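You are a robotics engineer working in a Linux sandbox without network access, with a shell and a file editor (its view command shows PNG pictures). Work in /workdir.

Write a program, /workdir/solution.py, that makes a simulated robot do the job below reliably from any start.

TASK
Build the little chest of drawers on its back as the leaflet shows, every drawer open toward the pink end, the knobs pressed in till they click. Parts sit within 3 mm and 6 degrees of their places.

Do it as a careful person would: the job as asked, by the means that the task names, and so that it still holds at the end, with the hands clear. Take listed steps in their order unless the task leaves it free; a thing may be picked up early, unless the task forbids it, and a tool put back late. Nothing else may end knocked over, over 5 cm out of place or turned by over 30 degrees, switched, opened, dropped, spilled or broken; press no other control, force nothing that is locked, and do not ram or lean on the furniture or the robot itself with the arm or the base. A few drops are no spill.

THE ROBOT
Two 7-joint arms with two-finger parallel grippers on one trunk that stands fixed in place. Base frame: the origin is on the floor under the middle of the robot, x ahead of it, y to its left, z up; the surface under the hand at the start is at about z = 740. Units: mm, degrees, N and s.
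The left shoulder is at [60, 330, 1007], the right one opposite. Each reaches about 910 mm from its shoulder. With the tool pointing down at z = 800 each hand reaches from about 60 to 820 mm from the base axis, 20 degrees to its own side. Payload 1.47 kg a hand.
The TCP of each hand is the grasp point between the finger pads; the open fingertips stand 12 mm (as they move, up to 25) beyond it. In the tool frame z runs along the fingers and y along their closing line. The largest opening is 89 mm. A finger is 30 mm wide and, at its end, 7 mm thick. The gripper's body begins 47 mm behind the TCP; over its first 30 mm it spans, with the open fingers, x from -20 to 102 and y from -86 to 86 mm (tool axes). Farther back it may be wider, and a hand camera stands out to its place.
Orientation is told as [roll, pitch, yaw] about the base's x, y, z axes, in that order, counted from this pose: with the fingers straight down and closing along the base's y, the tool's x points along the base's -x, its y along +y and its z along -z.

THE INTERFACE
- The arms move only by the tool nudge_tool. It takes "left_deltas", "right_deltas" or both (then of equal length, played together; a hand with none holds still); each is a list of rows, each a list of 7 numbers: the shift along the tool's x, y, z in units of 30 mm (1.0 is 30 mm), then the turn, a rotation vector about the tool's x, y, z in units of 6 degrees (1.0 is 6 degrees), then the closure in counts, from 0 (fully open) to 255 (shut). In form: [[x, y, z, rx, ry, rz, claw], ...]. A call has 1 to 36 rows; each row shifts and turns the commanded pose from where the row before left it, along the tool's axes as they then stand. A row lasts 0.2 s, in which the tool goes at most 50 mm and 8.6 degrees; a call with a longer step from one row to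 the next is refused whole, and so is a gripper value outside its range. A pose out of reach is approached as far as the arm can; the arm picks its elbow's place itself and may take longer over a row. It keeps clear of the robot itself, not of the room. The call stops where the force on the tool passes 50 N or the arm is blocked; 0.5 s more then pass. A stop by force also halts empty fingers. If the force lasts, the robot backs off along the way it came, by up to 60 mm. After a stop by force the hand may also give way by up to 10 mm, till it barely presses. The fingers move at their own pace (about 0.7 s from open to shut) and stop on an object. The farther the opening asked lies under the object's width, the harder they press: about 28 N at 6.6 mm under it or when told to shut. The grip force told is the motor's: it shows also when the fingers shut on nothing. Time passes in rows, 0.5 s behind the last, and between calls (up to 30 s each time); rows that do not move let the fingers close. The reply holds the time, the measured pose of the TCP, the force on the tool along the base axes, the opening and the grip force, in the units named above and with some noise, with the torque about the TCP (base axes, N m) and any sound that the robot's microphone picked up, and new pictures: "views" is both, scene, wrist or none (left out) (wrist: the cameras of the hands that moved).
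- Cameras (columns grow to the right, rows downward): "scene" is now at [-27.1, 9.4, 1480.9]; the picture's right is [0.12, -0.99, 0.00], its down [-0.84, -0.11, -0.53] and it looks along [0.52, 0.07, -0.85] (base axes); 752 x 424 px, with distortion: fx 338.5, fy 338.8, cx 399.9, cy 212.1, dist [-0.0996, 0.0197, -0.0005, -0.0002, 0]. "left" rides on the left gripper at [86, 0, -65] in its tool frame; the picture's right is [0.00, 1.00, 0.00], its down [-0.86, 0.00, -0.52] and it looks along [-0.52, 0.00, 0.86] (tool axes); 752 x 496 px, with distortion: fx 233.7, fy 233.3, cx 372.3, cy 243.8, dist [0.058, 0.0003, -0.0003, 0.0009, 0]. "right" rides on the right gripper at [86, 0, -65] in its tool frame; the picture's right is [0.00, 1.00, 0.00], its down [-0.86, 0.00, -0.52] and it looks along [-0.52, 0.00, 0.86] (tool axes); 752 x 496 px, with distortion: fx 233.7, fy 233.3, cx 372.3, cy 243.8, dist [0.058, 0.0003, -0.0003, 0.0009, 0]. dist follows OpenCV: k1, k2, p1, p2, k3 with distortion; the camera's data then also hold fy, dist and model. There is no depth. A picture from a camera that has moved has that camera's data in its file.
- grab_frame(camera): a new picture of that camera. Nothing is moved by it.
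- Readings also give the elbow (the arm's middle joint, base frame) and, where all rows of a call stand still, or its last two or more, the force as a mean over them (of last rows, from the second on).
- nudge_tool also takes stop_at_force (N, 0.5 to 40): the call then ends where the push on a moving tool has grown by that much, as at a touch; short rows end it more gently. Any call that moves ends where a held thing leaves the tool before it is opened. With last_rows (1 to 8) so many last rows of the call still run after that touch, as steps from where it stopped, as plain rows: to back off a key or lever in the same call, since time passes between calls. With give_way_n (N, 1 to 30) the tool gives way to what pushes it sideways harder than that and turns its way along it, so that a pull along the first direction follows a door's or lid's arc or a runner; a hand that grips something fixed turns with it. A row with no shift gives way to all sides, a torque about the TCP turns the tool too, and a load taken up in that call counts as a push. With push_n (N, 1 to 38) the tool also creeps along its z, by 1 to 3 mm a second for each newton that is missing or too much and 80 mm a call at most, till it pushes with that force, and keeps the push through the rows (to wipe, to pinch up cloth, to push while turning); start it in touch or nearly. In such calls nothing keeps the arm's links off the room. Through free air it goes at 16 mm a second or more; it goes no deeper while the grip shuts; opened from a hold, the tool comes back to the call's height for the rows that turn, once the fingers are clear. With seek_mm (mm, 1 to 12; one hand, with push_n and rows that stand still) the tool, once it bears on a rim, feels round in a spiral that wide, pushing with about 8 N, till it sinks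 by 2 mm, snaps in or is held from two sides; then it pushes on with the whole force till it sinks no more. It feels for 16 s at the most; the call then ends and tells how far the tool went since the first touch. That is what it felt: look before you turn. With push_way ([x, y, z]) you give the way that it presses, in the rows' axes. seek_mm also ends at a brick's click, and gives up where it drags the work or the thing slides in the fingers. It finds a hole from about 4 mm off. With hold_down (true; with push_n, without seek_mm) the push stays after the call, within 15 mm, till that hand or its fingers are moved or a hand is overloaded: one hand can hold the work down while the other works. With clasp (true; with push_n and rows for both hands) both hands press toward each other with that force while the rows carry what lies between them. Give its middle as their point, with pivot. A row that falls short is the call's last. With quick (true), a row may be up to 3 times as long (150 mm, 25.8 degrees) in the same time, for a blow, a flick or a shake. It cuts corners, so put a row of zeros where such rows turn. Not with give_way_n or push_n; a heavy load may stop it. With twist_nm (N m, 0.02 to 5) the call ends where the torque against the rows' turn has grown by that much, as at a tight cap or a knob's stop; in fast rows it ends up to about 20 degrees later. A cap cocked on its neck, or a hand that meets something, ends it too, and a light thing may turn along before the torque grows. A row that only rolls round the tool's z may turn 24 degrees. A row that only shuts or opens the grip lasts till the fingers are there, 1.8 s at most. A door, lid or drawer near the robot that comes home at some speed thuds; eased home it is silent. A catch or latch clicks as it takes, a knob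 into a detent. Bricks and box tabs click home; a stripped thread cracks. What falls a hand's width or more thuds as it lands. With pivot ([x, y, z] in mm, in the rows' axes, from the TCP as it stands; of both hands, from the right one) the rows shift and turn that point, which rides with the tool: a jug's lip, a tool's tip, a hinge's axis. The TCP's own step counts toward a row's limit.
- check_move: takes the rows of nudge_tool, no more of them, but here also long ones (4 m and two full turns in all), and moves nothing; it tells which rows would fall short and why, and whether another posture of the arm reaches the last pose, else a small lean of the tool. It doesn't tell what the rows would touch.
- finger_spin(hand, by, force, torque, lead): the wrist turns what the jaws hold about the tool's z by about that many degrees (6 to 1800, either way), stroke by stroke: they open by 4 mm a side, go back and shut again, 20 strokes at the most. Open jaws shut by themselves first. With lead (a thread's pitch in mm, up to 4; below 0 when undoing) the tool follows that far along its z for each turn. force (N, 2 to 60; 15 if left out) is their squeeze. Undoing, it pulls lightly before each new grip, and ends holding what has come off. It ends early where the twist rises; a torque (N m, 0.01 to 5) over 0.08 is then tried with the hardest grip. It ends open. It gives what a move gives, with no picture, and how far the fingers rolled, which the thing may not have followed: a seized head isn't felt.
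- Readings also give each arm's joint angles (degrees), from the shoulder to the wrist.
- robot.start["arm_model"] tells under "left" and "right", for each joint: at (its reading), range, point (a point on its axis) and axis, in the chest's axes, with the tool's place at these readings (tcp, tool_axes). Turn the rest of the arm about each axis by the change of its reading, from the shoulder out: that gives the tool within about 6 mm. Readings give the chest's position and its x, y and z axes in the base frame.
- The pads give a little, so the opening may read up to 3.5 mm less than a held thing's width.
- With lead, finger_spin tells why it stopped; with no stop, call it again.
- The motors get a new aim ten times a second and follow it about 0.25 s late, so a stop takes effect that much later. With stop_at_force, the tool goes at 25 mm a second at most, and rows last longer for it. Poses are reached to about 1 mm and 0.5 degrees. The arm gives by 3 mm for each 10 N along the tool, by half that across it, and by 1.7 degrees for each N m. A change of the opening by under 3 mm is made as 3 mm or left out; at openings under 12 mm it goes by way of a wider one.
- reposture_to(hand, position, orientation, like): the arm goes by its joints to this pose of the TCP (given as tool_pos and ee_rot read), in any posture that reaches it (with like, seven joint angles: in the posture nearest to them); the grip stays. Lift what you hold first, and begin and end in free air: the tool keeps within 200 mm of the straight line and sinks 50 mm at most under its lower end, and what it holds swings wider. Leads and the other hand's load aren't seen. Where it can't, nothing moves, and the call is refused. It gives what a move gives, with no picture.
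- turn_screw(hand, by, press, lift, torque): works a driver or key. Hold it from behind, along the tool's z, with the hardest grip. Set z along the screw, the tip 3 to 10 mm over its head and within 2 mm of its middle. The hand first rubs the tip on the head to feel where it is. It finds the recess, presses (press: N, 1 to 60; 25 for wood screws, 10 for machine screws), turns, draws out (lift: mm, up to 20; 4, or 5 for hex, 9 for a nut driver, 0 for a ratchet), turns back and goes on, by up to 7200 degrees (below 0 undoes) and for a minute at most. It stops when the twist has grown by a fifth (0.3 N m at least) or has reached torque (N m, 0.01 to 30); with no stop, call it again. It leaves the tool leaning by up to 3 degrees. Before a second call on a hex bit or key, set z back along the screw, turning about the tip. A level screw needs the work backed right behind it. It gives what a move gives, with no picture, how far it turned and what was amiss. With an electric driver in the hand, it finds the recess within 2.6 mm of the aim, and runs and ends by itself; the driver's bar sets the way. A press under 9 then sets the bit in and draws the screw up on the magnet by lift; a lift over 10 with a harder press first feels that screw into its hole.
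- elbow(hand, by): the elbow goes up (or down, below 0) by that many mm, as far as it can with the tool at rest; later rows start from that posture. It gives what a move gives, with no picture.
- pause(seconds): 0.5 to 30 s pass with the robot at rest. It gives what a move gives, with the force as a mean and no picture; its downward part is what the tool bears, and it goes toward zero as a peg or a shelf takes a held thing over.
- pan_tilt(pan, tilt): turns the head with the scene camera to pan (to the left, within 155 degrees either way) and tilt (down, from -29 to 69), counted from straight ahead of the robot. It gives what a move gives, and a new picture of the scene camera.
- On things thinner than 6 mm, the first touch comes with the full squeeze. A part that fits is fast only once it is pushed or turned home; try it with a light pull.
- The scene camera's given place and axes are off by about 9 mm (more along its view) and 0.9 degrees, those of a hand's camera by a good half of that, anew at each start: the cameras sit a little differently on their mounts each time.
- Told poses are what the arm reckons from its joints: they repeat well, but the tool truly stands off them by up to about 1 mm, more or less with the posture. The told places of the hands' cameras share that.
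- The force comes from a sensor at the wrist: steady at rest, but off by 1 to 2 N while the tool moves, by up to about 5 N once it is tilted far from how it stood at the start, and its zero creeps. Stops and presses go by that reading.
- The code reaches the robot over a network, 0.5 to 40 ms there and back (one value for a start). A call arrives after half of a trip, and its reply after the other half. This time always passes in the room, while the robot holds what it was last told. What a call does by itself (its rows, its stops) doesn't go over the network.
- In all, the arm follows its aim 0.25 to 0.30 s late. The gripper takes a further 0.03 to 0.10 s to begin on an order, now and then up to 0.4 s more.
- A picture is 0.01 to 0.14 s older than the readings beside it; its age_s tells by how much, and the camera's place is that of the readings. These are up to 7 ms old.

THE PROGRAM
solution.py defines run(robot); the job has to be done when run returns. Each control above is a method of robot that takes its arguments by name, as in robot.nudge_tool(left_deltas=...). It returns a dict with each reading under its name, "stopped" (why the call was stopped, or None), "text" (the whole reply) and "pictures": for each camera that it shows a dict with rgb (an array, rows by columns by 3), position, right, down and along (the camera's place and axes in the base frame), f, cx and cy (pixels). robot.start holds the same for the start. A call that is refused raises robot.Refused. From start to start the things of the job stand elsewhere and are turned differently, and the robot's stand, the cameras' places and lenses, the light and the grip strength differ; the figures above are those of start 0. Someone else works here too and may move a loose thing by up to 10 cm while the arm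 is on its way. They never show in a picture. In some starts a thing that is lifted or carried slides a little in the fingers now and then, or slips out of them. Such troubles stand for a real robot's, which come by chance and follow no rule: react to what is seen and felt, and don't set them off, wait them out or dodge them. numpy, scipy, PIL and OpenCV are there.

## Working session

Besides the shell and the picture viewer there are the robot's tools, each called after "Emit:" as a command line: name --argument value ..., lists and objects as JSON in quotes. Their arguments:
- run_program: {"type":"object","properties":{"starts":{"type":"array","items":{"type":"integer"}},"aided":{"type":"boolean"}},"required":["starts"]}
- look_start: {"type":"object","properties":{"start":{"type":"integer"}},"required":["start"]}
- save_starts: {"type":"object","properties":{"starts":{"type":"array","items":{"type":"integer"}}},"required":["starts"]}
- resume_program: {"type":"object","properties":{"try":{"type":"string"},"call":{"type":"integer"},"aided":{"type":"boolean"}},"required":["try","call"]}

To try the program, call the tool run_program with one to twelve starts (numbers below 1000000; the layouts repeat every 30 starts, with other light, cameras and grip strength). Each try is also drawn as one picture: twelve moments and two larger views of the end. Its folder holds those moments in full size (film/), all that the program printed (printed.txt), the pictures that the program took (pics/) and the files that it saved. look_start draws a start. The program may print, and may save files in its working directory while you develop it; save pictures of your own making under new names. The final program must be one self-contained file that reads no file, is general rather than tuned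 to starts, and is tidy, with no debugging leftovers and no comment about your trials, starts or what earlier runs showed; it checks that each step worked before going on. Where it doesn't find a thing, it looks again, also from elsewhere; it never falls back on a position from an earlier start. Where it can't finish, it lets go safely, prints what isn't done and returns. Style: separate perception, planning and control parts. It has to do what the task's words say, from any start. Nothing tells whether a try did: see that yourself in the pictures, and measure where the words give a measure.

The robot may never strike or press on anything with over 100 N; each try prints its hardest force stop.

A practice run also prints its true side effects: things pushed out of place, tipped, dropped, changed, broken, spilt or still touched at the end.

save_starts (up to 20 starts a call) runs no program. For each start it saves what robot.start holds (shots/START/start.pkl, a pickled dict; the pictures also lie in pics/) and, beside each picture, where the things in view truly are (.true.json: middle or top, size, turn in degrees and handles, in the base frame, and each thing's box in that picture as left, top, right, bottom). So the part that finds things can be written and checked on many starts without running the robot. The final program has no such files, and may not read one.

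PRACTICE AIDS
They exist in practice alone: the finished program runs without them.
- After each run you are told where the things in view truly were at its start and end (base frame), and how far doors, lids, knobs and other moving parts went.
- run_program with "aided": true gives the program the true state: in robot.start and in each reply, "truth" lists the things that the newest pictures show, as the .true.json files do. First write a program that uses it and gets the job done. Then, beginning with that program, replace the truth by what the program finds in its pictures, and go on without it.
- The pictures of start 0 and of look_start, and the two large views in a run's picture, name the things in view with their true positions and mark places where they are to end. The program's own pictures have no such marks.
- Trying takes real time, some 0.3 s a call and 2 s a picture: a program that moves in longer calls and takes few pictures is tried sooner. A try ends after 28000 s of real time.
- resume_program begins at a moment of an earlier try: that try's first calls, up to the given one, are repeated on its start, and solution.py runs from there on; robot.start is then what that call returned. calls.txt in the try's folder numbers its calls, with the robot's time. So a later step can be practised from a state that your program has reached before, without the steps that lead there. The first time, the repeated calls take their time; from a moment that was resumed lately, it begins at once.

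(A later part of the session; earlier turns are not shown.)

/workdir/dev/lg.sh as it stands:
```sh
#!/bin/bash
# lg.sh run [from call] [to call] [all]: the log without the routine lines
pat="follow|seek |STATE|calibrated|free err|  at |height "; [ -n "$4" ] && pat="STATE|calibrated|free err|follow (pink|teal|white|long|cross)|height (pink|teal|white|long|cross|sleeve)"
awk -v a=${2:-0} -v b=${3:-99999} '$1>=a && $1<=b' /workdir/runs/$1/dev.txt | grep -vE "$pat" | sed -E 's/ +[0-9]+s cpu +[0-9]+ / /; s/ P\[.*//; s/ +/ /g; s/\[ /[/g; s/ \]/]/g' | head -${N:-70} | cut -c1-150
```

```bash
cd /workdir && cat src/50_motion_planning.py src/70_control.py
```

```text
# ======================================================================================
# Planning: room for the hand and the arm, postures, and routes between them
# ======================================================================================

HAND_DOWN = np.diag([-1.0, 1.0, -1.0])


def tool_down(x, y, z, yaw):
    return flat_pose(x, y, z, yaw) @ pose(axes=HAND_DOWN)


def backed(tool, distance):
    return tool @ shift(z=-distance)


def vantage(point, yaw, height, slant):
    """The tool's pose at that height over the table for a picture of a point, seen with that slope from upright."""
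    return tool_down(point[0], point[1], TABLE + height, yaw) @ shift(x=slant * (height + 35) - 86)


def posture_cost(joints):
    """Prefers a raised elbow and joints well inside their ranges."""
    def beyond(values, limit):
        return np.maximum(values - limit, 0)

    q = joints.T
    return ((q[2] / 60) ** 2 + (beyond(np.abs(q[0]), 70) / 40) ** 2 + (beyond(np.abs(q[6]), 135) / 15) ** 2
            + (beyond(np.abs(q[4]), 140) / 20) ** 2 + (beyond(-q[5], 60) / 20) ** 2 + (beyond(q[5], 125) / 20) ** 2
            + (beyond(q[3], 150) / 15) ** 2 + (beyond(-q[3], -50) / 20) ** 2 + (beyond(-q[1], 45) / 25) ** 2)


class MotionPlanner:
    """Answers where a hand fits, how its arm can stand there, and how it gets there.

    `parking` holds each arm's joint angles for waiting."""

    def __init__(self, world, hands):
        self.world, self.hands = world, hands
        self.parking, self._dice = {}, np.random.default_rng(0)

    def room_for(self, shape, frame, skip=(), clutter=True):
        """How far a shape at that pose keeps from everything but the table and the things skipped."""
        points = apply(frame, shape.skin)
        if points[:, 2].min() < TABLE - 0.5:
            return points[:, 2].min() - TABLE
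        near = [t for t in self.world.things
                if t not in skip and not t.lost and np.linalg.norm(t.middle - frame[:3, 3]) < 260]
        room = self.world.distance(points, self.world.solids(skip, near=frame[:3, 3]), clutter).min()
        if near:
            room = min(room, shape.boxes.moved(frame).distance(np.concatenate([t.skin for t in near])).min())
        return room

    def room_for_hand(self, tools, opening, skip=(), clutter=True):
        return min(self.room_for(hand_shape(round(opening)), tool, skip, clutter) for tool in tools)

    def other(self, hand):
        return self.hands[1 - self.hands.index(hand)]

    @staticmethod
    def _outline(hand, tools, opening, cargo):
        """Points on the hand and its cargo for each of the tool's poses."""
        points = hand_shape(round(opening)).skin[::5]
        if cargo is not None:
            points = np.vstack([points, apply(cargo[1], cargo[0].shape.hull.surface(30.0))])
        return apply_each(tools, points)

    def room_for_arm(self, hand, joints, opening, cargo=None, whole=False):
        """For rows of joint angles: the arm's distance from the room and the robot; if `whole`, the hand's too."""
        tools, balls = hand.arm.body(joints)
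        radii = ARM_BALLS[:, 4]
        outline = self._outline(hand, tools, opening, cargo)
        solids = self.world.solids([h.load for h in self.hands] + [cargo and cargo[0]], coarse=True)
        room = (np.minimum(self.world.distance(balls, solids), balls[:, :, 2] - TABLE) - radii).min(1)
        if whole:
            room = np.minimum(room, np.minimum(self.world.distance(outline, solids), outline[:, :, 2] - TABLE).min(1))

        def apart(points, sizes, others, other_sizes):
            distances = np.linalg.norm(points[:, :, None] - others[:, None], axis=3)
            return (distances - np.reshape(sizes, (-1, 1)) - other_sizes).min((1, 2))

        other = self.other(hand)
        other_tool, other_balls = other.arm.body(other.joints if whole else self.parking.get(other, other.joints))
        other_hand = hand_shape(round(other.opening)).boxes.moved(other_tool[0]) + STAND
        if other.load is not None:
            other_hand += other.load.shape.hull.moved(other_tool[0] @ other.grip)
        rooms = [room, apart(balls, radii, other_balls, radii), apart(outline, 0, other_balls, radii),
                 apart(outline, 0, balls[:, :8], radii[:8]), apart(balls[:, 9:], radii[9:], balls[:, :2], radii[:2]),
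                 other_hand.distance(outline.reshape(-1, 3)).reshape(len(tools), -1).min(1),
                 (other_hand.distance(balls[:, 2:].reshape(-1, 3)).reshape(len(tools), -1) - radii[2:]).min(1)]
        return np.min(rooms, 0)

    def stance(self, hand, tools, opening=WIDEST, cargo=None, beside=False):
        """The best posture at the first pose from which the arm goes straight on to the others, and its cost.

        The other arm is taken to be parked, unless this one is to stand `beside` it."""
        if np.linalg.norm(tools[-1][:3, 3] - hand.arm.shoulder) > 920:
            return None, math.inf
        options = [hand.arm.postures(tool) for tool in tools]
        if not all(len(o) for o in options):
            return None, math.inf
        first = options[0][np.argsort(posture_cost(options[0]))[:160:2]]
        cost, current = np.zeros(len(first)), first
        for others in [first] + options[1:]:
            jumps = np.linalg.norm(current[:, None] - others[None], axis=2)
            current = others[jumps.argmin(1)]
            room = self.room_for_arm(hand, current, opening, cargo, beside)
            cost = np.maximum(cost, posture_cost(current) + (np.maximum(50 - room, 0) / 18) ** 2)
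            cost[(room < 10) | (jumps.min(1) > 70)] = math.inf
        best = np.argmin(cost + np.linalg.norm(first - hand.joints, axis=1) / 400)
        return (first[best], cost[best]) if cost[best] < 12 else (None, math.inf)

    def lookout(self, hand, point, yaw, height, slant):
        """The tool's pose nearest to that vantage which the arm reaches with ease; None if there is none."""
        for share, swing in itertools.product(np.arange(0, 0.6, 0.06), (0, 25, -25)):
            tool = vantage(point + share * (hand.arm.shoulder - point), yaw + swing, height, slant)
            if self.room_for_hand([tool], WIDEST) > 30 and self.stance(hand, [tool])[1] < 3:
                return tool
        return None

    def side_view(self, hand, board, leaning):
        """The posture from which the hand's camera sees the face of a board in the other hand; None if there is none.

        A hand that leans toward the board brings its camera nearer than one that hangs beside it."""
        best = None, 6.0
        for swing, side in itertools.product((0, 25, -25, 50, -50)[:3 if leaning else 5], (90, -90)):
            yaw = yaw_of(board.pose) + side + swing
            beside = tool_down(*board.middle[:2], TABLE + 115, yaw) @ shift(x=-120 - 1.3 * abs(swing))
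            near = [beside @ turn(y=62), beside @ shift(x=-25) @ turn(y=45)]
            for tool in near if leaning else [vantage(board.middle, yaw, height, 1.4) for height in (160, 200)]:
                if self.room_for_hand([tool], WIDEST, [board]) > 20:
                    joints, cost = self.stance(hand, [tool], beside=True)
                    best = min(best, (joints, cost + abs(swing) / 25), key=lambda option: option[1])
        return best[0]

    def toucher(self, point):
        """The hand and the tool's pose for touching a point from above with the shut fingertips."""
        tools = [tool_down(*point, yaw) @ shift(z=-fingertip(0)) for yaw in range(0, 360, 30)]
        return min(itertools.product(self.hands, tools), key=lambda option: self.stance(
            option[0], [raised(option[1], 60), option[1]], 0)[1] + max(20 - self.room_for_hand([raised(option[1], 20)], 0), 0))

    def route(self, hand, goal, attempt=0):
        """Postures that lead the arm by its joints to the goal, clear of everything; None if none is found."""
        start, cargo = hand.joints, hand.cargo
        ends = self.room_for_arm(hand, np.array([start, goal]), hand.opening, cargo, True)

        def steps(a, b, size):
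            return np.linspace(a, b, int(np.abs(b - a).max() / size) + 2)

        def free(stops):
            path = np.concatenate([steps(a, b, 4.0) for a, b in zip(stops, stops[1:])])
            away = [np.abs(path - end).max(1) for end in (start, goal)]
            needed = np.min([np.full(len(path), 22.0)] + [e - 3 + 0.5 * a for e, a in zip(ends, away)], 0)
            return (self.room_for_arm(hand, path, hand.opening, cargo, True) > needed).all()

        def lifted(joints, height):
            options = hand.arm.postures(raised(hand.arm.body(joints)[0][0], height))
            return options[np.linalg.norm(options - joints, axis=1).argmin()] if len(options) else joints

        def candidates():
            yield []
            for height in (60, 140):
                yield [lifted((start + goal) / 2, height)]
                yield [lifted(start, height), lifted(goal, height)]
            low, high = hand.arm.limits[:, 0] + 12, hand.arm.limits[:, 1] - 12
            for k in range(150):
                middle = np.clip((start + goal) / 2 + self._dice.normal(0, 12 + k / 5, 7), low, high)
                yield [lifted(start, 60), middle, lifted(goal, 60)] if k % 2 else [middle]

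        for vias in itertools.islice(candidates(), attempt, None):
            stops = [start] + vias + [goal]
            if free(stops):
                return [q for a, b in zip(stops, stops[1:]) for q in steps(a, b, 100.0)[1:]]
        return None

# ======================================================================================
# Control: the robot and its hands
# ======================================================================================


class Failed(Exception):
    """A step did not work out; the message says how."""


class Refused(Failed):
    """The robot refused a call, and nothing moved."""


class Rig:
    """The robot, with its latest readings and the sounds that it has heard."""

    def __init__(self, robot):
        self.robot, self.readings = robot, dict(robot.start)
        self.head, self.sounds = Camera(), []
        self.hands = [Hand(self, "left"), Hand(self, "right")]

    def call(self, control, **arguments):
        try:
            reply = getattr(self.robot, control)(**arguments)
        except self.robot.Refused as refusal:
            raise Refused(f"{control} was refused: {refusal}") from refusal
        self.readings.update(reply)
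        self.sounds += re.findall(r"^heard: (.*)", reply.get("text", ""), re.MULTILINE)
        for hand in self.hands:
            if hand.load is not None:
                hand.load.pose = hand.tool @ hand.grip
        return reply

    @property
    def clicked(self):
        return any("snap" in sound or "click" in sound for sound in self.sounds)

    def screens(self, but=None):
        """Boxes round the arms and hands, which hide what lies behind them."""
        boxes = Boxes()
        for hand in self.hands:
            if hand is not but:
                balls = hand.arm.body(hand.joints)[1][0]
                boxes += Boxes([pose(b) for b in balls], np.tile(ARM_BALLS[:, 4:], 3))
                boxes += hand_shape(round(hand.opening)).boxes.moved(hand.tool).grown(10)
        return boxes

    def first_pictures(self):
        pictures = self.robot.start["pictures"]
        return [Picture(pictures["scene"], self.head, screens=self.screens())] + [
            hand.picture(pictures[hand.side]) for hand in self.hands]

    def overview(self, pan=None, tilt=None):
        """A picture of the scene camera, after turning the head if that is asked."""
        reply = self.call("grab_frame", camera="scene") if pan is None else self.call("pan_tilt", pan=pan, tilt=tilt)
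        return Picture(reply["pictures"]["scene"], self.head, screens=self.screens())


class Hand:
    """One arm with its gripper and camera. `aim` is the commanded pose, `grip` the load's pose in the tool's axes."""

    def __init__(self, rig, side):
        self.rig, self.side = rig, side
        chest = pose(rig.readings["chest position"], np.array(rig.readings["chest axes"]).T)
        self.arm = Arm(rig.readings["arm_model"][side], chest)
        self.camera = Camera()
        self.aim = self.tool
        self.claw = 0.0
        self.load = self.grip = None

    def _reading(self, name):
        return np.array(self.rig.readings[f"{self.side}_{name}"], float)

    @property
    def tool(self):
        axes = Rotation.from_euler("xyz", self._reading("ee_rot"), degrees=True).as_matrix()
        return pose(self._reading("tool_pos"), axes @ HAND_DOWN)

    @property
    def joints(self):
        return self._reading("joint angles")

    @property
    def opening(self):
        return float(self._reading("opening"))

    @property
    def force(self):
        return self._reading("force")

    @property
    def cargo(self):
        return None if self.load is None else (self.load, self.grip)

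    def height_over(self, frame):
        return self.tool[2, 3] - frame[2, 3]

    def _play(self, rows, **options):
        rows = [[float(v) for v in row] + [float(self.claw)] for row in rows]
        reply = self.rig.call("nudge_tool", **{f"{self.side}_deltas": rows}, **options)
        if reply["stopped"]:
            self.aim = self.tool
        return reply

    def move(self, *targets, step=25.0, rest=0, **options):
        """Goes straight from pose to pose. Gives the reason if it was stopped on the way."""
        rows, frames = [], [self.aim]
        for target in targets:
            start = frames[-1]
            way, swing = target[:3, 3] - start[:3, 3], rotation_vector(inverse(start) @ target)
            count = max(1, math.ceil(np.linalg.norm(way) / step), math.ceil(np.linalg.norm(swing) / 6))
            for k in range(1, count + 1):
                rows.append([*(way @ frames[-1][:3, :3] / count / 30), *(swing / count / 6)])
                frames.append(pose(start[:3, 3] + way * k / count, start[:3, :3] @ rotation(swing * k / count)))
        rows += [[0] * 6] * rest
        for first in range(0, len(rows), 36):
            stopped = self._play(rows[first:first + 36], **options)["stopped"]
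            if stopped:
                self.aim = self._aim_after_stop(stopped, frames)
                return stopped
        self.aim = frames[-1]
        return None

    def go(self, target, **options):
        """A move through free air."""
        stopped = self.move(target, **options)
        if stopped:
            raise Failed(f"the {self.side} hand was stopped: {stopped}")

    def corrected(self, target):
        """The aim that turns the tool as the target is turned, given how it now stands off its aim."""
        return rigid(pose(target[:3, 3], (target @ inverse(self.tool) @ self.aim)[:3, :3]))

    def hold(self, thing, grip):
        self.load, self.grip, thing.pose = thing, rigid(grip), self.tool @ rigid(grip)

    def _aim_after_stop(self, reason, frames):
        tool = self.tool
        if "row's line" not in reason:
            return tool
        options = []
        for start, end in zip(frames, frames[1:]):
            way = end[:3, 3] - start[:3, 3]
            share = np.clip((tool[:3, 3] - start[:3, 3]) @ way / max(way @ way, 1e-9), 0, 1)
            options.append(pose(start[:3, 3] + share * way, end[:3, :3]))
        return min(options, key=lambda frame: gap(frame, tool)[0])

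    def press(self, force, rows=3, along=np.zeros(3), **options):
        """Creeps down until it pushes with that force, and keeps the push while it slides along."""
        count, down = math.ceil(np.linalg.norm(along) / 2), [float(v) for v in -self.aim[2, :3]]
        steps = [[0] * 6] * rows + [[*(along @ self.aim[:3, :3] / count / 30), 0, 0, 0] for _ in range(count)]
        for first in range(0, len(steps), 36):
            if self._play(steps[first:first + 36], push_n=force, push_way=down, **options)["stopped"]:
                break
        self.aim = self.tool if options or count else raised(self.aim, self.height_over(self.aim))

    def set_opening(self, opening):
        self.claw = float(np.clip(255 * (1 - opening / WIDEST), 0, 255))
        self._play([[0] * 6])

    def reposture(self, joints, target=None):
        target = self.arm.body(joints)[0][0] if target is None else target
        angles = roll_pitch_yaw(target[:3, :3] @ HAND_DOWN)
        reply = self.rig.call("reposture_to", hand=self.side, position=[float(v) for v in target[:3, 3]],
                              orientation=[float(v) for v in angles], like=[float(v) for v in joints])
        self.aim = self.tool if reply["stopped"] else target
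        return reply["stopped"]

    def picture(self, data):
        own = (finger_boxes(self.opening) + PALM).grown(1.0).moved(self.tool)
        return Picture(data, self.camera, self.tool, own + self.rig.screens(but=self))

    def look(self):
        """A picture of the hand's camera, taken with the arm at rest."""
        pictures = self._play([[0] * 6], views="wrist")["pictures"]
        return self.picture(pictures.get(self.side) or self.rig.call("grab_frame", camera=self.side)["pictures"][self.side])
```

```bash
cd /workdir && N=60 dev/lg.sh 045_start20 455 490 all | cut -c1-330; grep -n STATE runs/045_start20/dev.txt | sed -n '10,20p' | cut -c1-200
```

```text
 455 p109 follow knob True m0.75 d1.6/8.0 terr [0.6 -0.66 0.] 8.0 
 458 p109 shut 14.0 g16.8
 463 p109 at left [473. 205. 871.] q[61. 55. -29. 84. -29. 110. 139.]
 464 p110 held1 knob d[-0.02 0.01 -0.16 -0. -0. -0.] terr [0.27 -0.26 0.28] 90.1
 464 p110 follow sleeve True m0.83 d2.8/0.5 terr [0.29 0.34 -0.11] 0.8 
 466 p111 held1 knob d[-0.02 0.27 -0.17 0. -0. 0.] terr [0.28 -0.04 0.84] 90.0
 466 p111 follow sleeve True m0.76 d0.4/0.1 terr [0.71 0.29 -0.11] 0.7 
 468 p111 guard 3 stop err[0.31 -0.37 2.76 0.12 -0.08 0.15] F[-0.5 0.5 1.4]
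 469 p111 HEARD ['snap']
 469 p111 STOP nudge_tool stopped in row 3 (left hand): it sank and bears again, or is held from two sides; the commanded pose is now the measured one
 469 p111 press 15 {'seek_mm': 2} d[0.2 0.4 -7.4] F[-0.6 0.3 0.2]
 472 p111 PLAN build in knob [586.86 -159.22 747.] right g0 c1.6 place [29.5 0.] 180
 476 p111 at right [610. -149. 827.] q[18. 35. 0. 91. -1. 61. -5.]
 478 p112 follow knob True m0.83 d0.6/2.0 terr [73.46 -67.82 0.] 136.0 
 480 p113 follow knob True m0.77 d0.7/0.0 terr [74.06 -67.52 0.] 136.0 
 483 p113 shut 14.0 g16.4
 486 p113 REFUSED it found no way there; nothing moved [17.9, 26.8, 0.8, 83.8, -1.3, 76.5, -6.8] [2. 45. 37. 98. 78. 50. 66.] [517. 165. 906.] [58. -6
 487 p113 REFUSED it found no way there; nothing moved [17.9, 26.0, 0.9, 75.3, -1.4, 85.8, -6.9] [2. 44. 37. 94. 78. 54. 66.] [530. 173. 953.] [65. -7
 488 p113 REFUSED it found no way there; nothing moved [17.9, 27.7, 1.1, 62.8, -1.4, 96.5, -7.0] [2. 45. 38. 88. 78. 60. 66.] [549. 176. 1004.] [80. -
 488 p113 FAILED the right arm has no free way
 489 p113 shut 14.0 g16.6
 489 p113 PLAN build in knob [586.61 -160.12 1040.9] right g0 c1.6 place [29.5 0.] 180
 489 p113 REFUSED it found no way there; nothing moved [17.9, 27.7, 1.0, 62.9, -1.4, 96.4, -7.0] [3. 42. 34. 87. 76. 63. 71.] [543. 169. 1016.] [73. -
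 489 p113 REFUSED it found no way there; nothing moved [17.9, 27.7, 1.0, 62.9, -1.4, 96.4, -7.0] [3. 42. 34. 87. 76. 63. 71.] [543. 169. 1016.] [73. -
 490 p113 REFUSED it found no way there; nothing moved [17.9, 27.7, 1.0, 62.9, -1.4, 96.4, -7.0] [2. 45. 38. 88. 78. 60. 66.] [549. 176. 1003.] [79. -
 490 p113 FAILED the right arm has no free way
196: 303  506s cpu  85 p79  STATE 303
213: 328  547s cpu  89 p84  STATE 328
238: 363  596s cpu  94 p92  STATE 363
294: 448  746s cpu 110 p107 STATE 448
310: 472  804s cpu 126 p111 STATE 472
```

Emit:
run_program --starts '[29]' --aided true

```text
start 29: the program ran to its end; ended at 990 s after 568 calls; force stops 0; side effects: none; picture: runs/046_start29/film.png
truly, at the start (base frame, mm): gold chest back middle [692.0, 191.0, 748.0], turned 2.0 degrees; blue chest sleeve middle [488.0, 244.0, 770.0], turned -161.0 degrees; two-slot divider middle [639.0, 400.0, 776.0], turned -90.0 degrees; one-slot divider middle [676.0, 400.0, 776.0], turned -90.0 degrees; one-slot divider middle [712.0, 400.0, 776.0], turned -90.0 degrees; pink little drawer middle [455.0, 76.0, 770.0], turned 94.0 degrees; pink little drawer middle [535.0, 46.0, 770.0], turned -98.0 degrees; white little drawer middle [425.0, -20.0, 770.0], turned 34.0 degrees; white little drawer middle [566.0, -34.0, 770.0], turned 14.0 degrees; teal little drawer middle [470.0, -165.0, 770.0], turned 30.0 degrees; teal little drawer middle [557.0, -158.0, 770.0], turned -78.0 degrees; drawer knob middle [630.0, -12.0, 747.0], turned 120.0 degrees; drawer knob middle [596.0, 217.0, 747.0], turned 86.0 degrees; drawer knob middle [634.0, 28.0, 747.0], turned -156.0 degrees; drawer knob middle [716.0, -205.0, 747.0], turned -169.0 degrees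; drawer knob middle [606.0, -84.0, 747.0], turned 2.0 degrees
truly, at the end (base frame, mm): gold chest back middle [695.0, 191.0, 748.0], turned 1.0 degrees; blue chest sleeve middle [695.0, 190.0, 773.0], turned -179.0 degrees; two-slot divider middle [696.0, 190.0, 773.0], turned 91.0 degrees; one-slot divider middle [696.0, 169.0, 773.0], turned 1.0 degrees; one-slot divider middle [695.0, 212.0, 773.0], turned 1.0 degrees; pink little drawer middle [725.0, 147.0, 773.0], turned 1.0 degrees; pink little drawer middle [667.0, 147.0, 773.0], turned 1.0 degrees; white little drawer middle [726.0, 192.0, 773.0], turned 1.0 degrees; white little drawer middle [666.0, 190.0, 773.0], turned 1.0 degrees; teal little drawer middle [724.0, 234.0, 773.0], turned 1.0 degrees; teal little drawer middle [665.0, 234.0, 773.0], turned 1.0 degrees; drawer knob middle [725.0, 147.0, 808.0], turned -104.0 degrees; drawer knob middle [667.0, 147.0, 808.0], turned 158.0 degrees; drawer knob middle [666.0, 190.0, 808.0], turned -104.0 degrees; drawer knob middle [665.0, 234.0, 808.0], turned 161.0 degrees; drawer knob middle [724.0, 234.0, 808.0], turned 106.0 degrees
The chest is built.
```

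```bash
cd /workdir && awk '$1>=468 && $1<=492' runs/045_start20/dev.txt | cut -c1-400; grep -h REFUSED runs/04[1-6]*/dev.txt | grep -v "17.9, 2" | cut -c1-300; sed -n 466,492p runs/045_start20/calls.txt | tr '\n' ';'
```

```text
 468  798s cpu 126 p111   guard 3 stop err[ 0.31 -0.37  2.76  0.12 -0.08  0.15] F[-0.5  0.5  1.4]
 469  801s cpu 126 p111 HEARD ['snap']
 469  801s cpu 126 p111 STOP nudge_tool stopped in row 3 (left hand): it sank and bears again, or is held from two sides; the commanded pose is now the measured one
 469  801s cpu 126 p111   press 15 {'seek_mm': 2} d[ 0.2  0.4 -7.4] F[-0.6  0.3  0.2]
 472  804s cpu 126 p111 STATE 472
 472  804s cpu 137 p111 PLAN build in knob [ 586.86 -159.22  747.  ] right g0 c1.6 place [29.5  0. ] 180
 476  825s cpu 137 p111   at right [ 610. -149.  827.] q[18. 35.  0. 91. -1. 61. -5.]
 478  827s cpu 137 p112 follow knob True m0.83 d0.6/2.0 terr [ 73.46 -67.82   0.  ] 136.0 
 480  829s cpu 137 p113 follow knob True m0.77 d0.7/0.0 terr [ 74.06 -67.52   0.  ] 136.0 
 482  831s cpu 137 p113   guard 4 free err[ 0.22  0.11 -0.04 -0.13  0.05 -0.19] F[-0.2 -0.1  0.4]
 483  833s cpu 137 p113   shut 14.0 g16.4
 486  837s cpu 138 p113 REFUSED  it found no way there; nothing moved [17.9, 26.8, 0.8, 83.8, -1.3, 76.5, -6.8] [ 2. 45. 37. 98. 78. 50. 66.] [517. 165. 906.] [ 58. -66.  40.]
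 487  838s cpu 138 p113 REFUSED  it found no way there; nothing moved [17.9, 26.0, 0.9, 75.3, -1.4, 85.8, -6.9] [ 2. 44. 37. 94. 78. 54. 66.] [530. 173. 953.] [ 65. -72.  35.]
 488  839s cpu 138 p113 REFUSED  it found no way there; nothing moved [17.9, 27.7, 1.1, 62.8, -1.4, 96.5, -7.0] [ 2. 45. 38. 88. 78. 60. 66.] [ 549.  176. 1004.] [ 80. -77.  22.]
 488  839s cpu 138 p113 FAILED the right arm has no free way
 489  840s cpu 138 p113   shut 14.0 g16.6
 489  840s cpu 141 p113 PLAN build in knob [ 586.61 -160.12 1040.9 ] right g0 c1.6 place [29.5  0. ] 180
 489  840s cpu 141 p113 REFUSED  it found no way there; nothing moved [17.9, 27.7, 1.0, 62.9, -1.4, 96.4, -7.0] [ 3. 42. 34. 87. 76. 63. 71.] [ 543.  169. 1016.] [ 73. -75.  32.]
 489  840s cpu 141 p113 REFUSED  it found no way there; nothing moved [17.9, 27.7, 1.0, 62.9, -1.4, 96.4, -7.0] [ 3. 42. 34. 87. 76. 63. 71.] [ 543.  169. 1016.] [ 73. -75.  32.]
 490  844s cpu 141 p113 REFUSED  it found no way there; nothing moved [17.9, 27.7, 1.0, 62.9, -1.4, 96.4, -7.0] [ 2. 45. 38. 88. 78. 60. 66.] [ 549.  176. 1003.] [ 79. -77.  23.]
 490  844s cpu 141 p113 FAILED the right arm has no free way
 491  844s cpu 141 p113   shut 14.0 g16.3
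 491  844s cpu 144 p113 PLAN build in knob [ 586.51 -160.12 1040.9 ] right g0 c1.6 place [29.5  0. ] 180
 491  844s cpu 144 p113 REFUSED  it found no way there; nothing moved [17.9, 27.7, 1.0, 62.9, -1.4, 96.4, -7.0] [ 3. 42. 34. 87. 76. 63. 71.] [ 543.  169. 1016.] [ 73. -75.  32.]
 491  844s cpu 144 p113 REFUSED  it found no way there; nothing moved [17.9, 27.7, 1.0, 62.9, -1.4, 96.4, -7.0] [ 3. 42. 34. 87. 76. 63. 71.] [ 543.  169. 1016.] [ 73. -75.  32.]
 492  849s cpu 144 p113 REFUSED  it found no way there; nothing moved [17.9, 27.7, 1.0, 62.9, -1.4, 96.4, -7.0] [ 2. 45. 38. 88. 78. 60. 66.] [ 549.  176. 1003.] [ 79. -77.  23.]
 492  849s cpu 144 p113 FAILED the right arm has no free way
 376  659s cpu 105 p89  REFUSED  it found no way there; nothing moved [-14.9, 33.8, 42.1, 118.9, 79.9, 53.7, 61.7] [-33.  54.  80. 136. 162.  35. 138.] [386. 132. 931.] [  -0.   83. -113.]
 297  522s cpu  96 p72  REFUSED  it found no way there; nothing moved [0.7, 1.3, 35.3, 109.8, 12.0, 60.3, -30.9] [ -67.  -20.   88.  126.   25.   57. -116.] [463. 131. 910.] [ 0. -0. 56.]
466 794.0 s nudge_tool;467 795.5 s nudge_tool;468 798.3 s nudge_tool;469 801.2 s nudge_tool;470 802.1 s nudge_tool;471 803.5 s nudge_tool;472 804.4 s nudge_tool;473 818.0 s reposture_to;474 820.2 s reposture_to;475 822.4 s reposture_to;476 824.9 s reposture_to;477 826.0 s nudge_tool;478 826.7 s nudge_tool;479 828.1 s nudge_tool;480 828.9 s nudge_tool;481 829.7 s nudge_tool;482 831.4 s nudge_tool;483 833.0 s nudge_tool;484 834.6 s nudge_tool;485 836.0 s nudge_tool;486 837.2 s reposture_to;487 838.2 s reposture_to;488 839.2 s reposture_to;489 839.9 s nudge_tool;490 843.7 s reposture_to;491 844.4 s nudge_tool;492 848.8 s reposture_to;
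```

```bash
cd /workdir && cat src/85_fitter.py
```

```text
# ======================================================================================
# Control: taking parts and building them in
# ======================================================================================


def spiral(count, pitch):
    """Offsets on the table's plane that start at zero and spread out evenly."""
    return [turn(z=137.5 * k)[:3, 0] * pitch * math.sqrt(max(k - 1, 0)) for k in range(count)]


class Fitter:
    """Carries out a move, and checks each step of it."""

    def __init__(self, scout):
        self.scout, self.rig, self.world, self.tracker = scout, scout.rig, scout.world, scout.tracker

    def _find_again(self, thing, picture):
        """Refines the pose of the thing about to be taken; a move planned for another pose is given up."""
        if thing.kind == "knob" and not self.tracker.in_view(thing, picture):
            return
        before = thing.pose
        found = self.tracker.follow(thing, [picture])
        distance, angle = gap(before, thing.pose)
        if not found or distance > 8 or angle > 20:
            thing.lost = True
            raise Failed(f"the {thing} is not where it was")

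    @staticmethod
    def _shut_on(hand, thing, grip):
        hand.set_opening(grip.width - 7)
        if abs(hand.opening - grip.width + 1) > 3.5 or hand.opening < 0.8:
            raise Failed(f"the fingers shut to {hand.opening:.1f} mm on the {thing}")
        hand.hold(thing, centred(inverse(hand.tool) @ thing.pose, inverse(grip.tool)))

    def take(self, move):
        thing, hand, grip = move.thing, move.hand, move.grip
        self.scout.travel(hand, backed(thing.pose @ grip.tool, HOVER), [thing.pose @ grip.tool])
        hand.set_opening(grip.opening)
        self._find_again(thing, hand.look())
        clear = min(fingertip(grip.width) + 8 - apply(inverse(grip.tool), thing.shape.skin)[:, 2].min(), HOVER - 5)
        hand.go(backed(thing.pose @ grip.tool, clear), step=12)
        self._find_again(thing, hand.look())
        tool = thing.pose @ grip.tool
        hand.go(backed(tool, clear - 3))
        try:
            if hand.move(tool, step=3, stop_at_force=4) and (inverse(tool) @ hand.tool)[2, 3] < -2:
                raise Failed(f"the fingers met something on their way round the {thing}")
            if grip.bears:
                hand.go(backed(tool, -4), step=2)
            self._shut_on(hand, thing, grip)
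        except Failed:
            thing.missed.append(grip)
            thing.lost = True
            hand.set_opening(grip.opening)
            hand.move(backed(hand.aim, clear), step=8)
            raise
        thing.missed = []
        hand.go(raised(hand.aim, 25), step=5)
        hand.go(raised(hand.aim, 90))
        self._check_hold(move)

    @staticmethod
    def _holds(move):
        return move.hand.opening > max(move.grip.width - 5, 0.8)

    def _check_hold(self, move):
        if not self._holds(move):
            move.hand.load, move.thing.lost = None, True
            raise Failed(f"the {move.thing} slipped out")

    def _measure_hold(self, move):
        """Sees how the part sits between the pads. Gives the pictures, the holding hand's first."""
        hand = move.hand
        pictures = [hand.look()] + ([self.scout.motion.other(hand).look()] if move.watched else [])
        self._check_hold(move)
        if move.watched and move.action == "build in":
            self._follow_chest(pictures[:1])
            self.tracker.align(pictures[1])
        hand.hold(move.thing, inverse(pictures[0].tool) @ self.tracker.held_pose(move.thing, pictures, hand.opening))
        return pictures

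    @staticmethod
    def _let_go(hand, grip):
        hand.set_opening(grip.width + 9)
        hand.load = None

    def set_down(self, move):
        thing, hand = move.thing, move.hand
        tool = move.spot @ move.grip.tool
        self.scout.travel(hand, raised(tool, 35), [tool])
        if not move.grip.bears:
            self._measure_hold(move)
            tool = move.spot @ inverse(hand.grip)
            hand.go(raised(tool, 33))
        hand.move(raised(tool, 6), step=5, stop_at_force=5)
        hand.move(raised(tool, -2), step=1.5, stop_at_force=3)
        self._check_hold(move)
        self._let_go(hand, move.grip)
        thing.pose, thing.missed = move.spot, []
        hand.go(backed(hand.aim, 25), step=8)
        hand.go(raised(hand.aim, HOVER))
        thing.lost = thing.skin[:, 2].min() > TABLE + 1 or not self.tracker.follow(thing, [hand.look()])
        thing.troubles += 1

    def leave_below(self, move):
        """Lowers the held part until something bears it, and lets go of it there."""
        hand = move.hand
        hand.move(raised(hand.aim, TABLE - hand.aim[2, 3]), step=3, stop_at_force=3)
        self._let_go(hand, move.grip)
        hand.go(raised(hand.aim, 2 * HOVER), step=10)

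    def drag(self, move):
        """Sets the fingertips on or behind the part and takes it along. It is then looked for anew."""
        thing, hand = move.thing, move.hand
        tool, way = thing.pose @ move.grip.tool, move.spot @ inverse(thing.pose)
        self.scout.travel(hand, raised(tool, HOVER), [way @ tool])
        hand.set_opening(move.grip.opening)
        hand.go(raised(tool, 25), step=10)
        if move.grip.bears:
            hand.move(raised(tool, -4), step=1.5, stop_at_force=2)
            hand.press(8, rows=6, along=way[:3, 3])
        else:
            hand.move(tool, step=2, stop_at_force=3)
            hand.move(way @ raised(hand.aim, 0.5), step=4, stop_at_force=6)
        hand.go(raised(hand.aim, HOVER), step=15)
        thing.pose, thing.lost, thing.missed = move.spot, True, []
        thing.troubles += 1

    def hand_over(self, move):
        """Passes the part to the other hand; the move is then that hand's."""
        thing, giver, taker, second = move.thing, move.hand, self.scout.motion.other(move.hand), move.second
        self.scout.travel(giver, move.spot @ move.grip.tool, [backed(move.spot @ move.grip.tool, HOVER)])
        self._measure_hold(move)
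        tool = thing.pose @ second.tool
        taker.set_opening(second.opening + 4)
        self.scout.travel(taker, backed(tool, HOVER), [tool], alone=False)
        move.watched = move.grip.width < 10
        self._measure_hold(move)
        tool = thing.pose @ second.tool
        try:
            taker.go(backed(tool, 30), step=10)
            if taker.move(tool, step=4, stop_at_force=4) and (inverse(tool) @ taker.tool)[2, 3] < -3:
                raise Failed(f"the {taker.side} hand met something on its way round the {thing}")
            self._shut_on(taker, thing, second)
        except Failed:
            thing.missed.append(second)
            taker.set_opening(second.opening + 4)
            taker.move(backed(taker.aim, HOVER), step=10)
            raise
        self._let_go(giver, move.grip)
        move.hand, move.grip, thing.missed = taker, second, []
        thing.troubles += 1
        giver.go(backed(giver.aim, HOVER), step=10)
        move.watched = second.width < 10
        self._measure_hold(move)

    def _follow_chest(self, pictures):
        if not self.tracker.follow_chest(pictures):
            self.world.base.lost = True
            raise Failed("the chest is not where it was")

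    def _aim_at_seat(self, move):
        """Measures the held part and the chest in the same pictures. Gives the tool's pose with the part in its seat."""
        pictures = self._measure_hold(move)
        self._follow_chest(pictures)
        return self.tracker.opening_for(move.thing, move.place, pictures[0]) @ inverse(move.hand.grip)

    def _line_up(self, move, tool, dodge):
        """Brings the part to just over the chest, in line with its seat. Gives the tool's pose with the part seated."""
        hand, entry = move.hand, ENTRY[move.thing.kind]
        hand.go(raised(tool, entry + (16 if move.thing.kind == "knob" else 5)), step=10, rest=1)
        tool = pose(dodge) @ hand.corrected(self._aim_at_seat(move))
        hand.go(raised(tool, entry + (4 if move.thing.kind == "knob" else 2)), step=6, rest=1)
        return tool

    def _lower(self, move, tool):
        """Lowers a part that has entered the chest, easing it past what it catches on. Tells whether it is far enough in.

        A drawer goes only so far that it slides home when it is let go."""
        hand, short = move.hand, move.grip.short
        for k, dodge in enumerate(spiral(4 if move.thing.kind in DIVIDERS else 10, 0.6)[1:]):
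            aim = pose(dodge) @ tool
            if k:
                hand.go(raised(aim, hand.height_over(tool) + 3))
            if not hand.move(raised(aim, short + 4), step=3, stop_at_force=5):
                hand.move(raised(aim, short or -1.5), step=1.5, stop_at_force=6)
            self._check_hold(move)
            if hand.height_over(tool) < (0.55 * DEPTH if short else 4):
                return True
        return False

    def _slide_in(self, move, tool):
        """Lowers the part into its seat. Where it meets a rim, it is lifted and lined up anew, a little to one side."""
        hand, entry, jams = move.hand, ENTRY[move.thing.kind], 0
        doubt = (1.6, 0.6, 0) if move.thing.kind in DIVIDERS else (1, 1, 0)
        for dodge in spiral(16, 0.55):
            tool = self._line_up(move, tool, tool[:3, :3] @ (dodge * doubt))
            hand.move(raised(tool, entry - 4), step=1, stop_at_force=3)
            if hand.height_over(tool) < entry - 3:
                if self._lower(move, tool):
                    return
                jams += 1
            if jams > 3:
                break
        move.thing.missed.append(move.grip)
        raise Failed(f"the {move.thing} does not go in")

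    def _click_in(self, move, tool):
        """Tries the knob's peg on its hole with light touches, and presses it in once it sinks. Tells whether it clicked.

        A touch on the drawer's front shows how high the knob sits in the fingers, which a picture can't."""
        thing, hand, entry = move.thing, move.hand, ENTRY["knob"]
        self.rig.sounds.clear()
        for along, aside, _ in spiral(18, 1.0):
            tool = self._line_up(move, tool, along * tool[:3, 2] + 0.45 * aside * tool[:3, 1])
            hand.move(raised(tool, -1), step=1, stop_at_force=3)
            self._check_hold(move)
            height = hand.height_over(tool)
            if height < 0.45 * entry:
                for force, options in ((15, dict(seek_mm=2)), (26, dict(rows=8))):
                    if not self.rig.clicked:
                        hand.press(force, **options)
                if self.rig.clicked or hand.height_over(tool) > -4:
                    return self.rig.clicked
                break
            lower = 0.6 * (height - entry)
            hand.hold(thing, inverse(hand.tool) @ raised(thing.pose, -lower))
            tool = raised(tool, lower)
        thing.missed.append(move.grip)
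        raise Failed("the knob does not find its hole")

    def press_home(self, thing):
        """Presses on a built-in part with the shut fingertips. One that is then not at its height counts as lost."""
        knob = thing.kind == "knob"
        aside = (0, 0) if knob else FITTING[thing.kind][0].tool[:2, 3]
        top = apply(self.world.seat(thing.place), (*aside, thing.shape.skin[:, 2].max()))
        hand, tool = self.scout.motion.toucher(top)
        self.scout.travel(hand, raised(tool, HOVER), [tool])
        hand.set_opening(0)
        hand.go(raised(tool, 10 if knob else 35), step=10)
        hand.move(raised(tool, -1), step=2, stop_at_force=4)
        self.rig.sounds.clear()
        hand.press(37 if knob else 12, rows=12)
        hand.press(2, rows=6)
        height = hand.height_over(tool)
        hand.go(raised(hand.aim, HOVER))
        if abs(height) > 2.2 and not (knob and self.rig.clicked):
            thing.place, thing.lost, thing.pose = None, True, raised(thing.pose, max(height, 0))
            raise Failed(f"the {thing} is not home")

    def _check_seated(self, thing, pictures):
        height = self.tracker.height_over_seat(thing, pictures)
        if height is None and thing.kind in ("drawer", "knob"):
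            thing.place, thing.lost = None, True
            raise Failed(f"the {thing} is not in its place")
        if height is None or height > 2:
            self.press_home(thing)

    def build_in(self, move):
        thing, hand = move.thing, move.hand
        tool = self.world.seat(move.place) @ move.grip.tool
        self.scout.travel(hand, raised(tool, ENTRY[thing.kind] + 40), [raised(tool, move.grip.short)])
        self._check_hold(move)
        move.watched = thing.kind in DIVIDERS and self.scout.watch(self.scout.motion.other(hand), thing)
        tool = self._aim_at_seat(move)
        clicked = self._click_in(move, tool) if thing.kind == "knob" else self._slide_in(move, tool)
        self._check_hold(move)
        self._let_go(hand, move.grip)
        thing.place, thing.pose = move.place, self.world.seat(move.place)
        hand.go(raised(hand.aim, 25), step=8)
        hand.go(raised(hand.aim, 45))
        if not clicked:
            picture = hand.look()
            self.tracker.follow_chest([picture])
            self._check_seated(thing, [picture])
            if thing.kind == "knob":
                self.press_home(thing)

    def adopt(self, thing):
        """Counts a part that was found in a free place of the chest as built in, and presses it home."""
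        place = self.world.place_reached(thing)
        if place is not None:
            thing.place, thing.pose = place, self.world.seat(place)
            self.press_home(thing)

    def inspect(self, *kinds):
        """Looks at the chest from two sides, and presses home the parts of these kinds that stand proud."""
        pictures = self.scout.close_views(self.world.base.middle, (80, -80), 170, 0.45)
        self._follow_chest(pictures)
        for thing in self.world.chest:
            if thing.kind in kinds:
                self._check_seated(thing, pictures)

    def carry_out(self, move):
        if move.hand.load is None and move.action != "drag":
            self.take(move)
        {"build in": self.build_in, "set down": self.set_down, "hand over": self.hand_over, "drag": self.drag}[move.action](move)

    def withdraw(self, move):
        """After a failure: sees whether the part is still held, and raises the hands that are low."""
        if move.hand.load is not None:
            move.hand.set_opening(move.grip.width - 7)
            if not self._holds(move):
                move.hand.load, move.thing.lost = None, True
        for hand in self.rig.hands:
            height = TABLE + 150 - hand.tool[2, 3]
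            if height > 5:
                hand.move(raised(hand.aim, min(height, 20)), step=5)
                hand.move(raised(hand.aim, max(height - 20, 0)), step=15)
```

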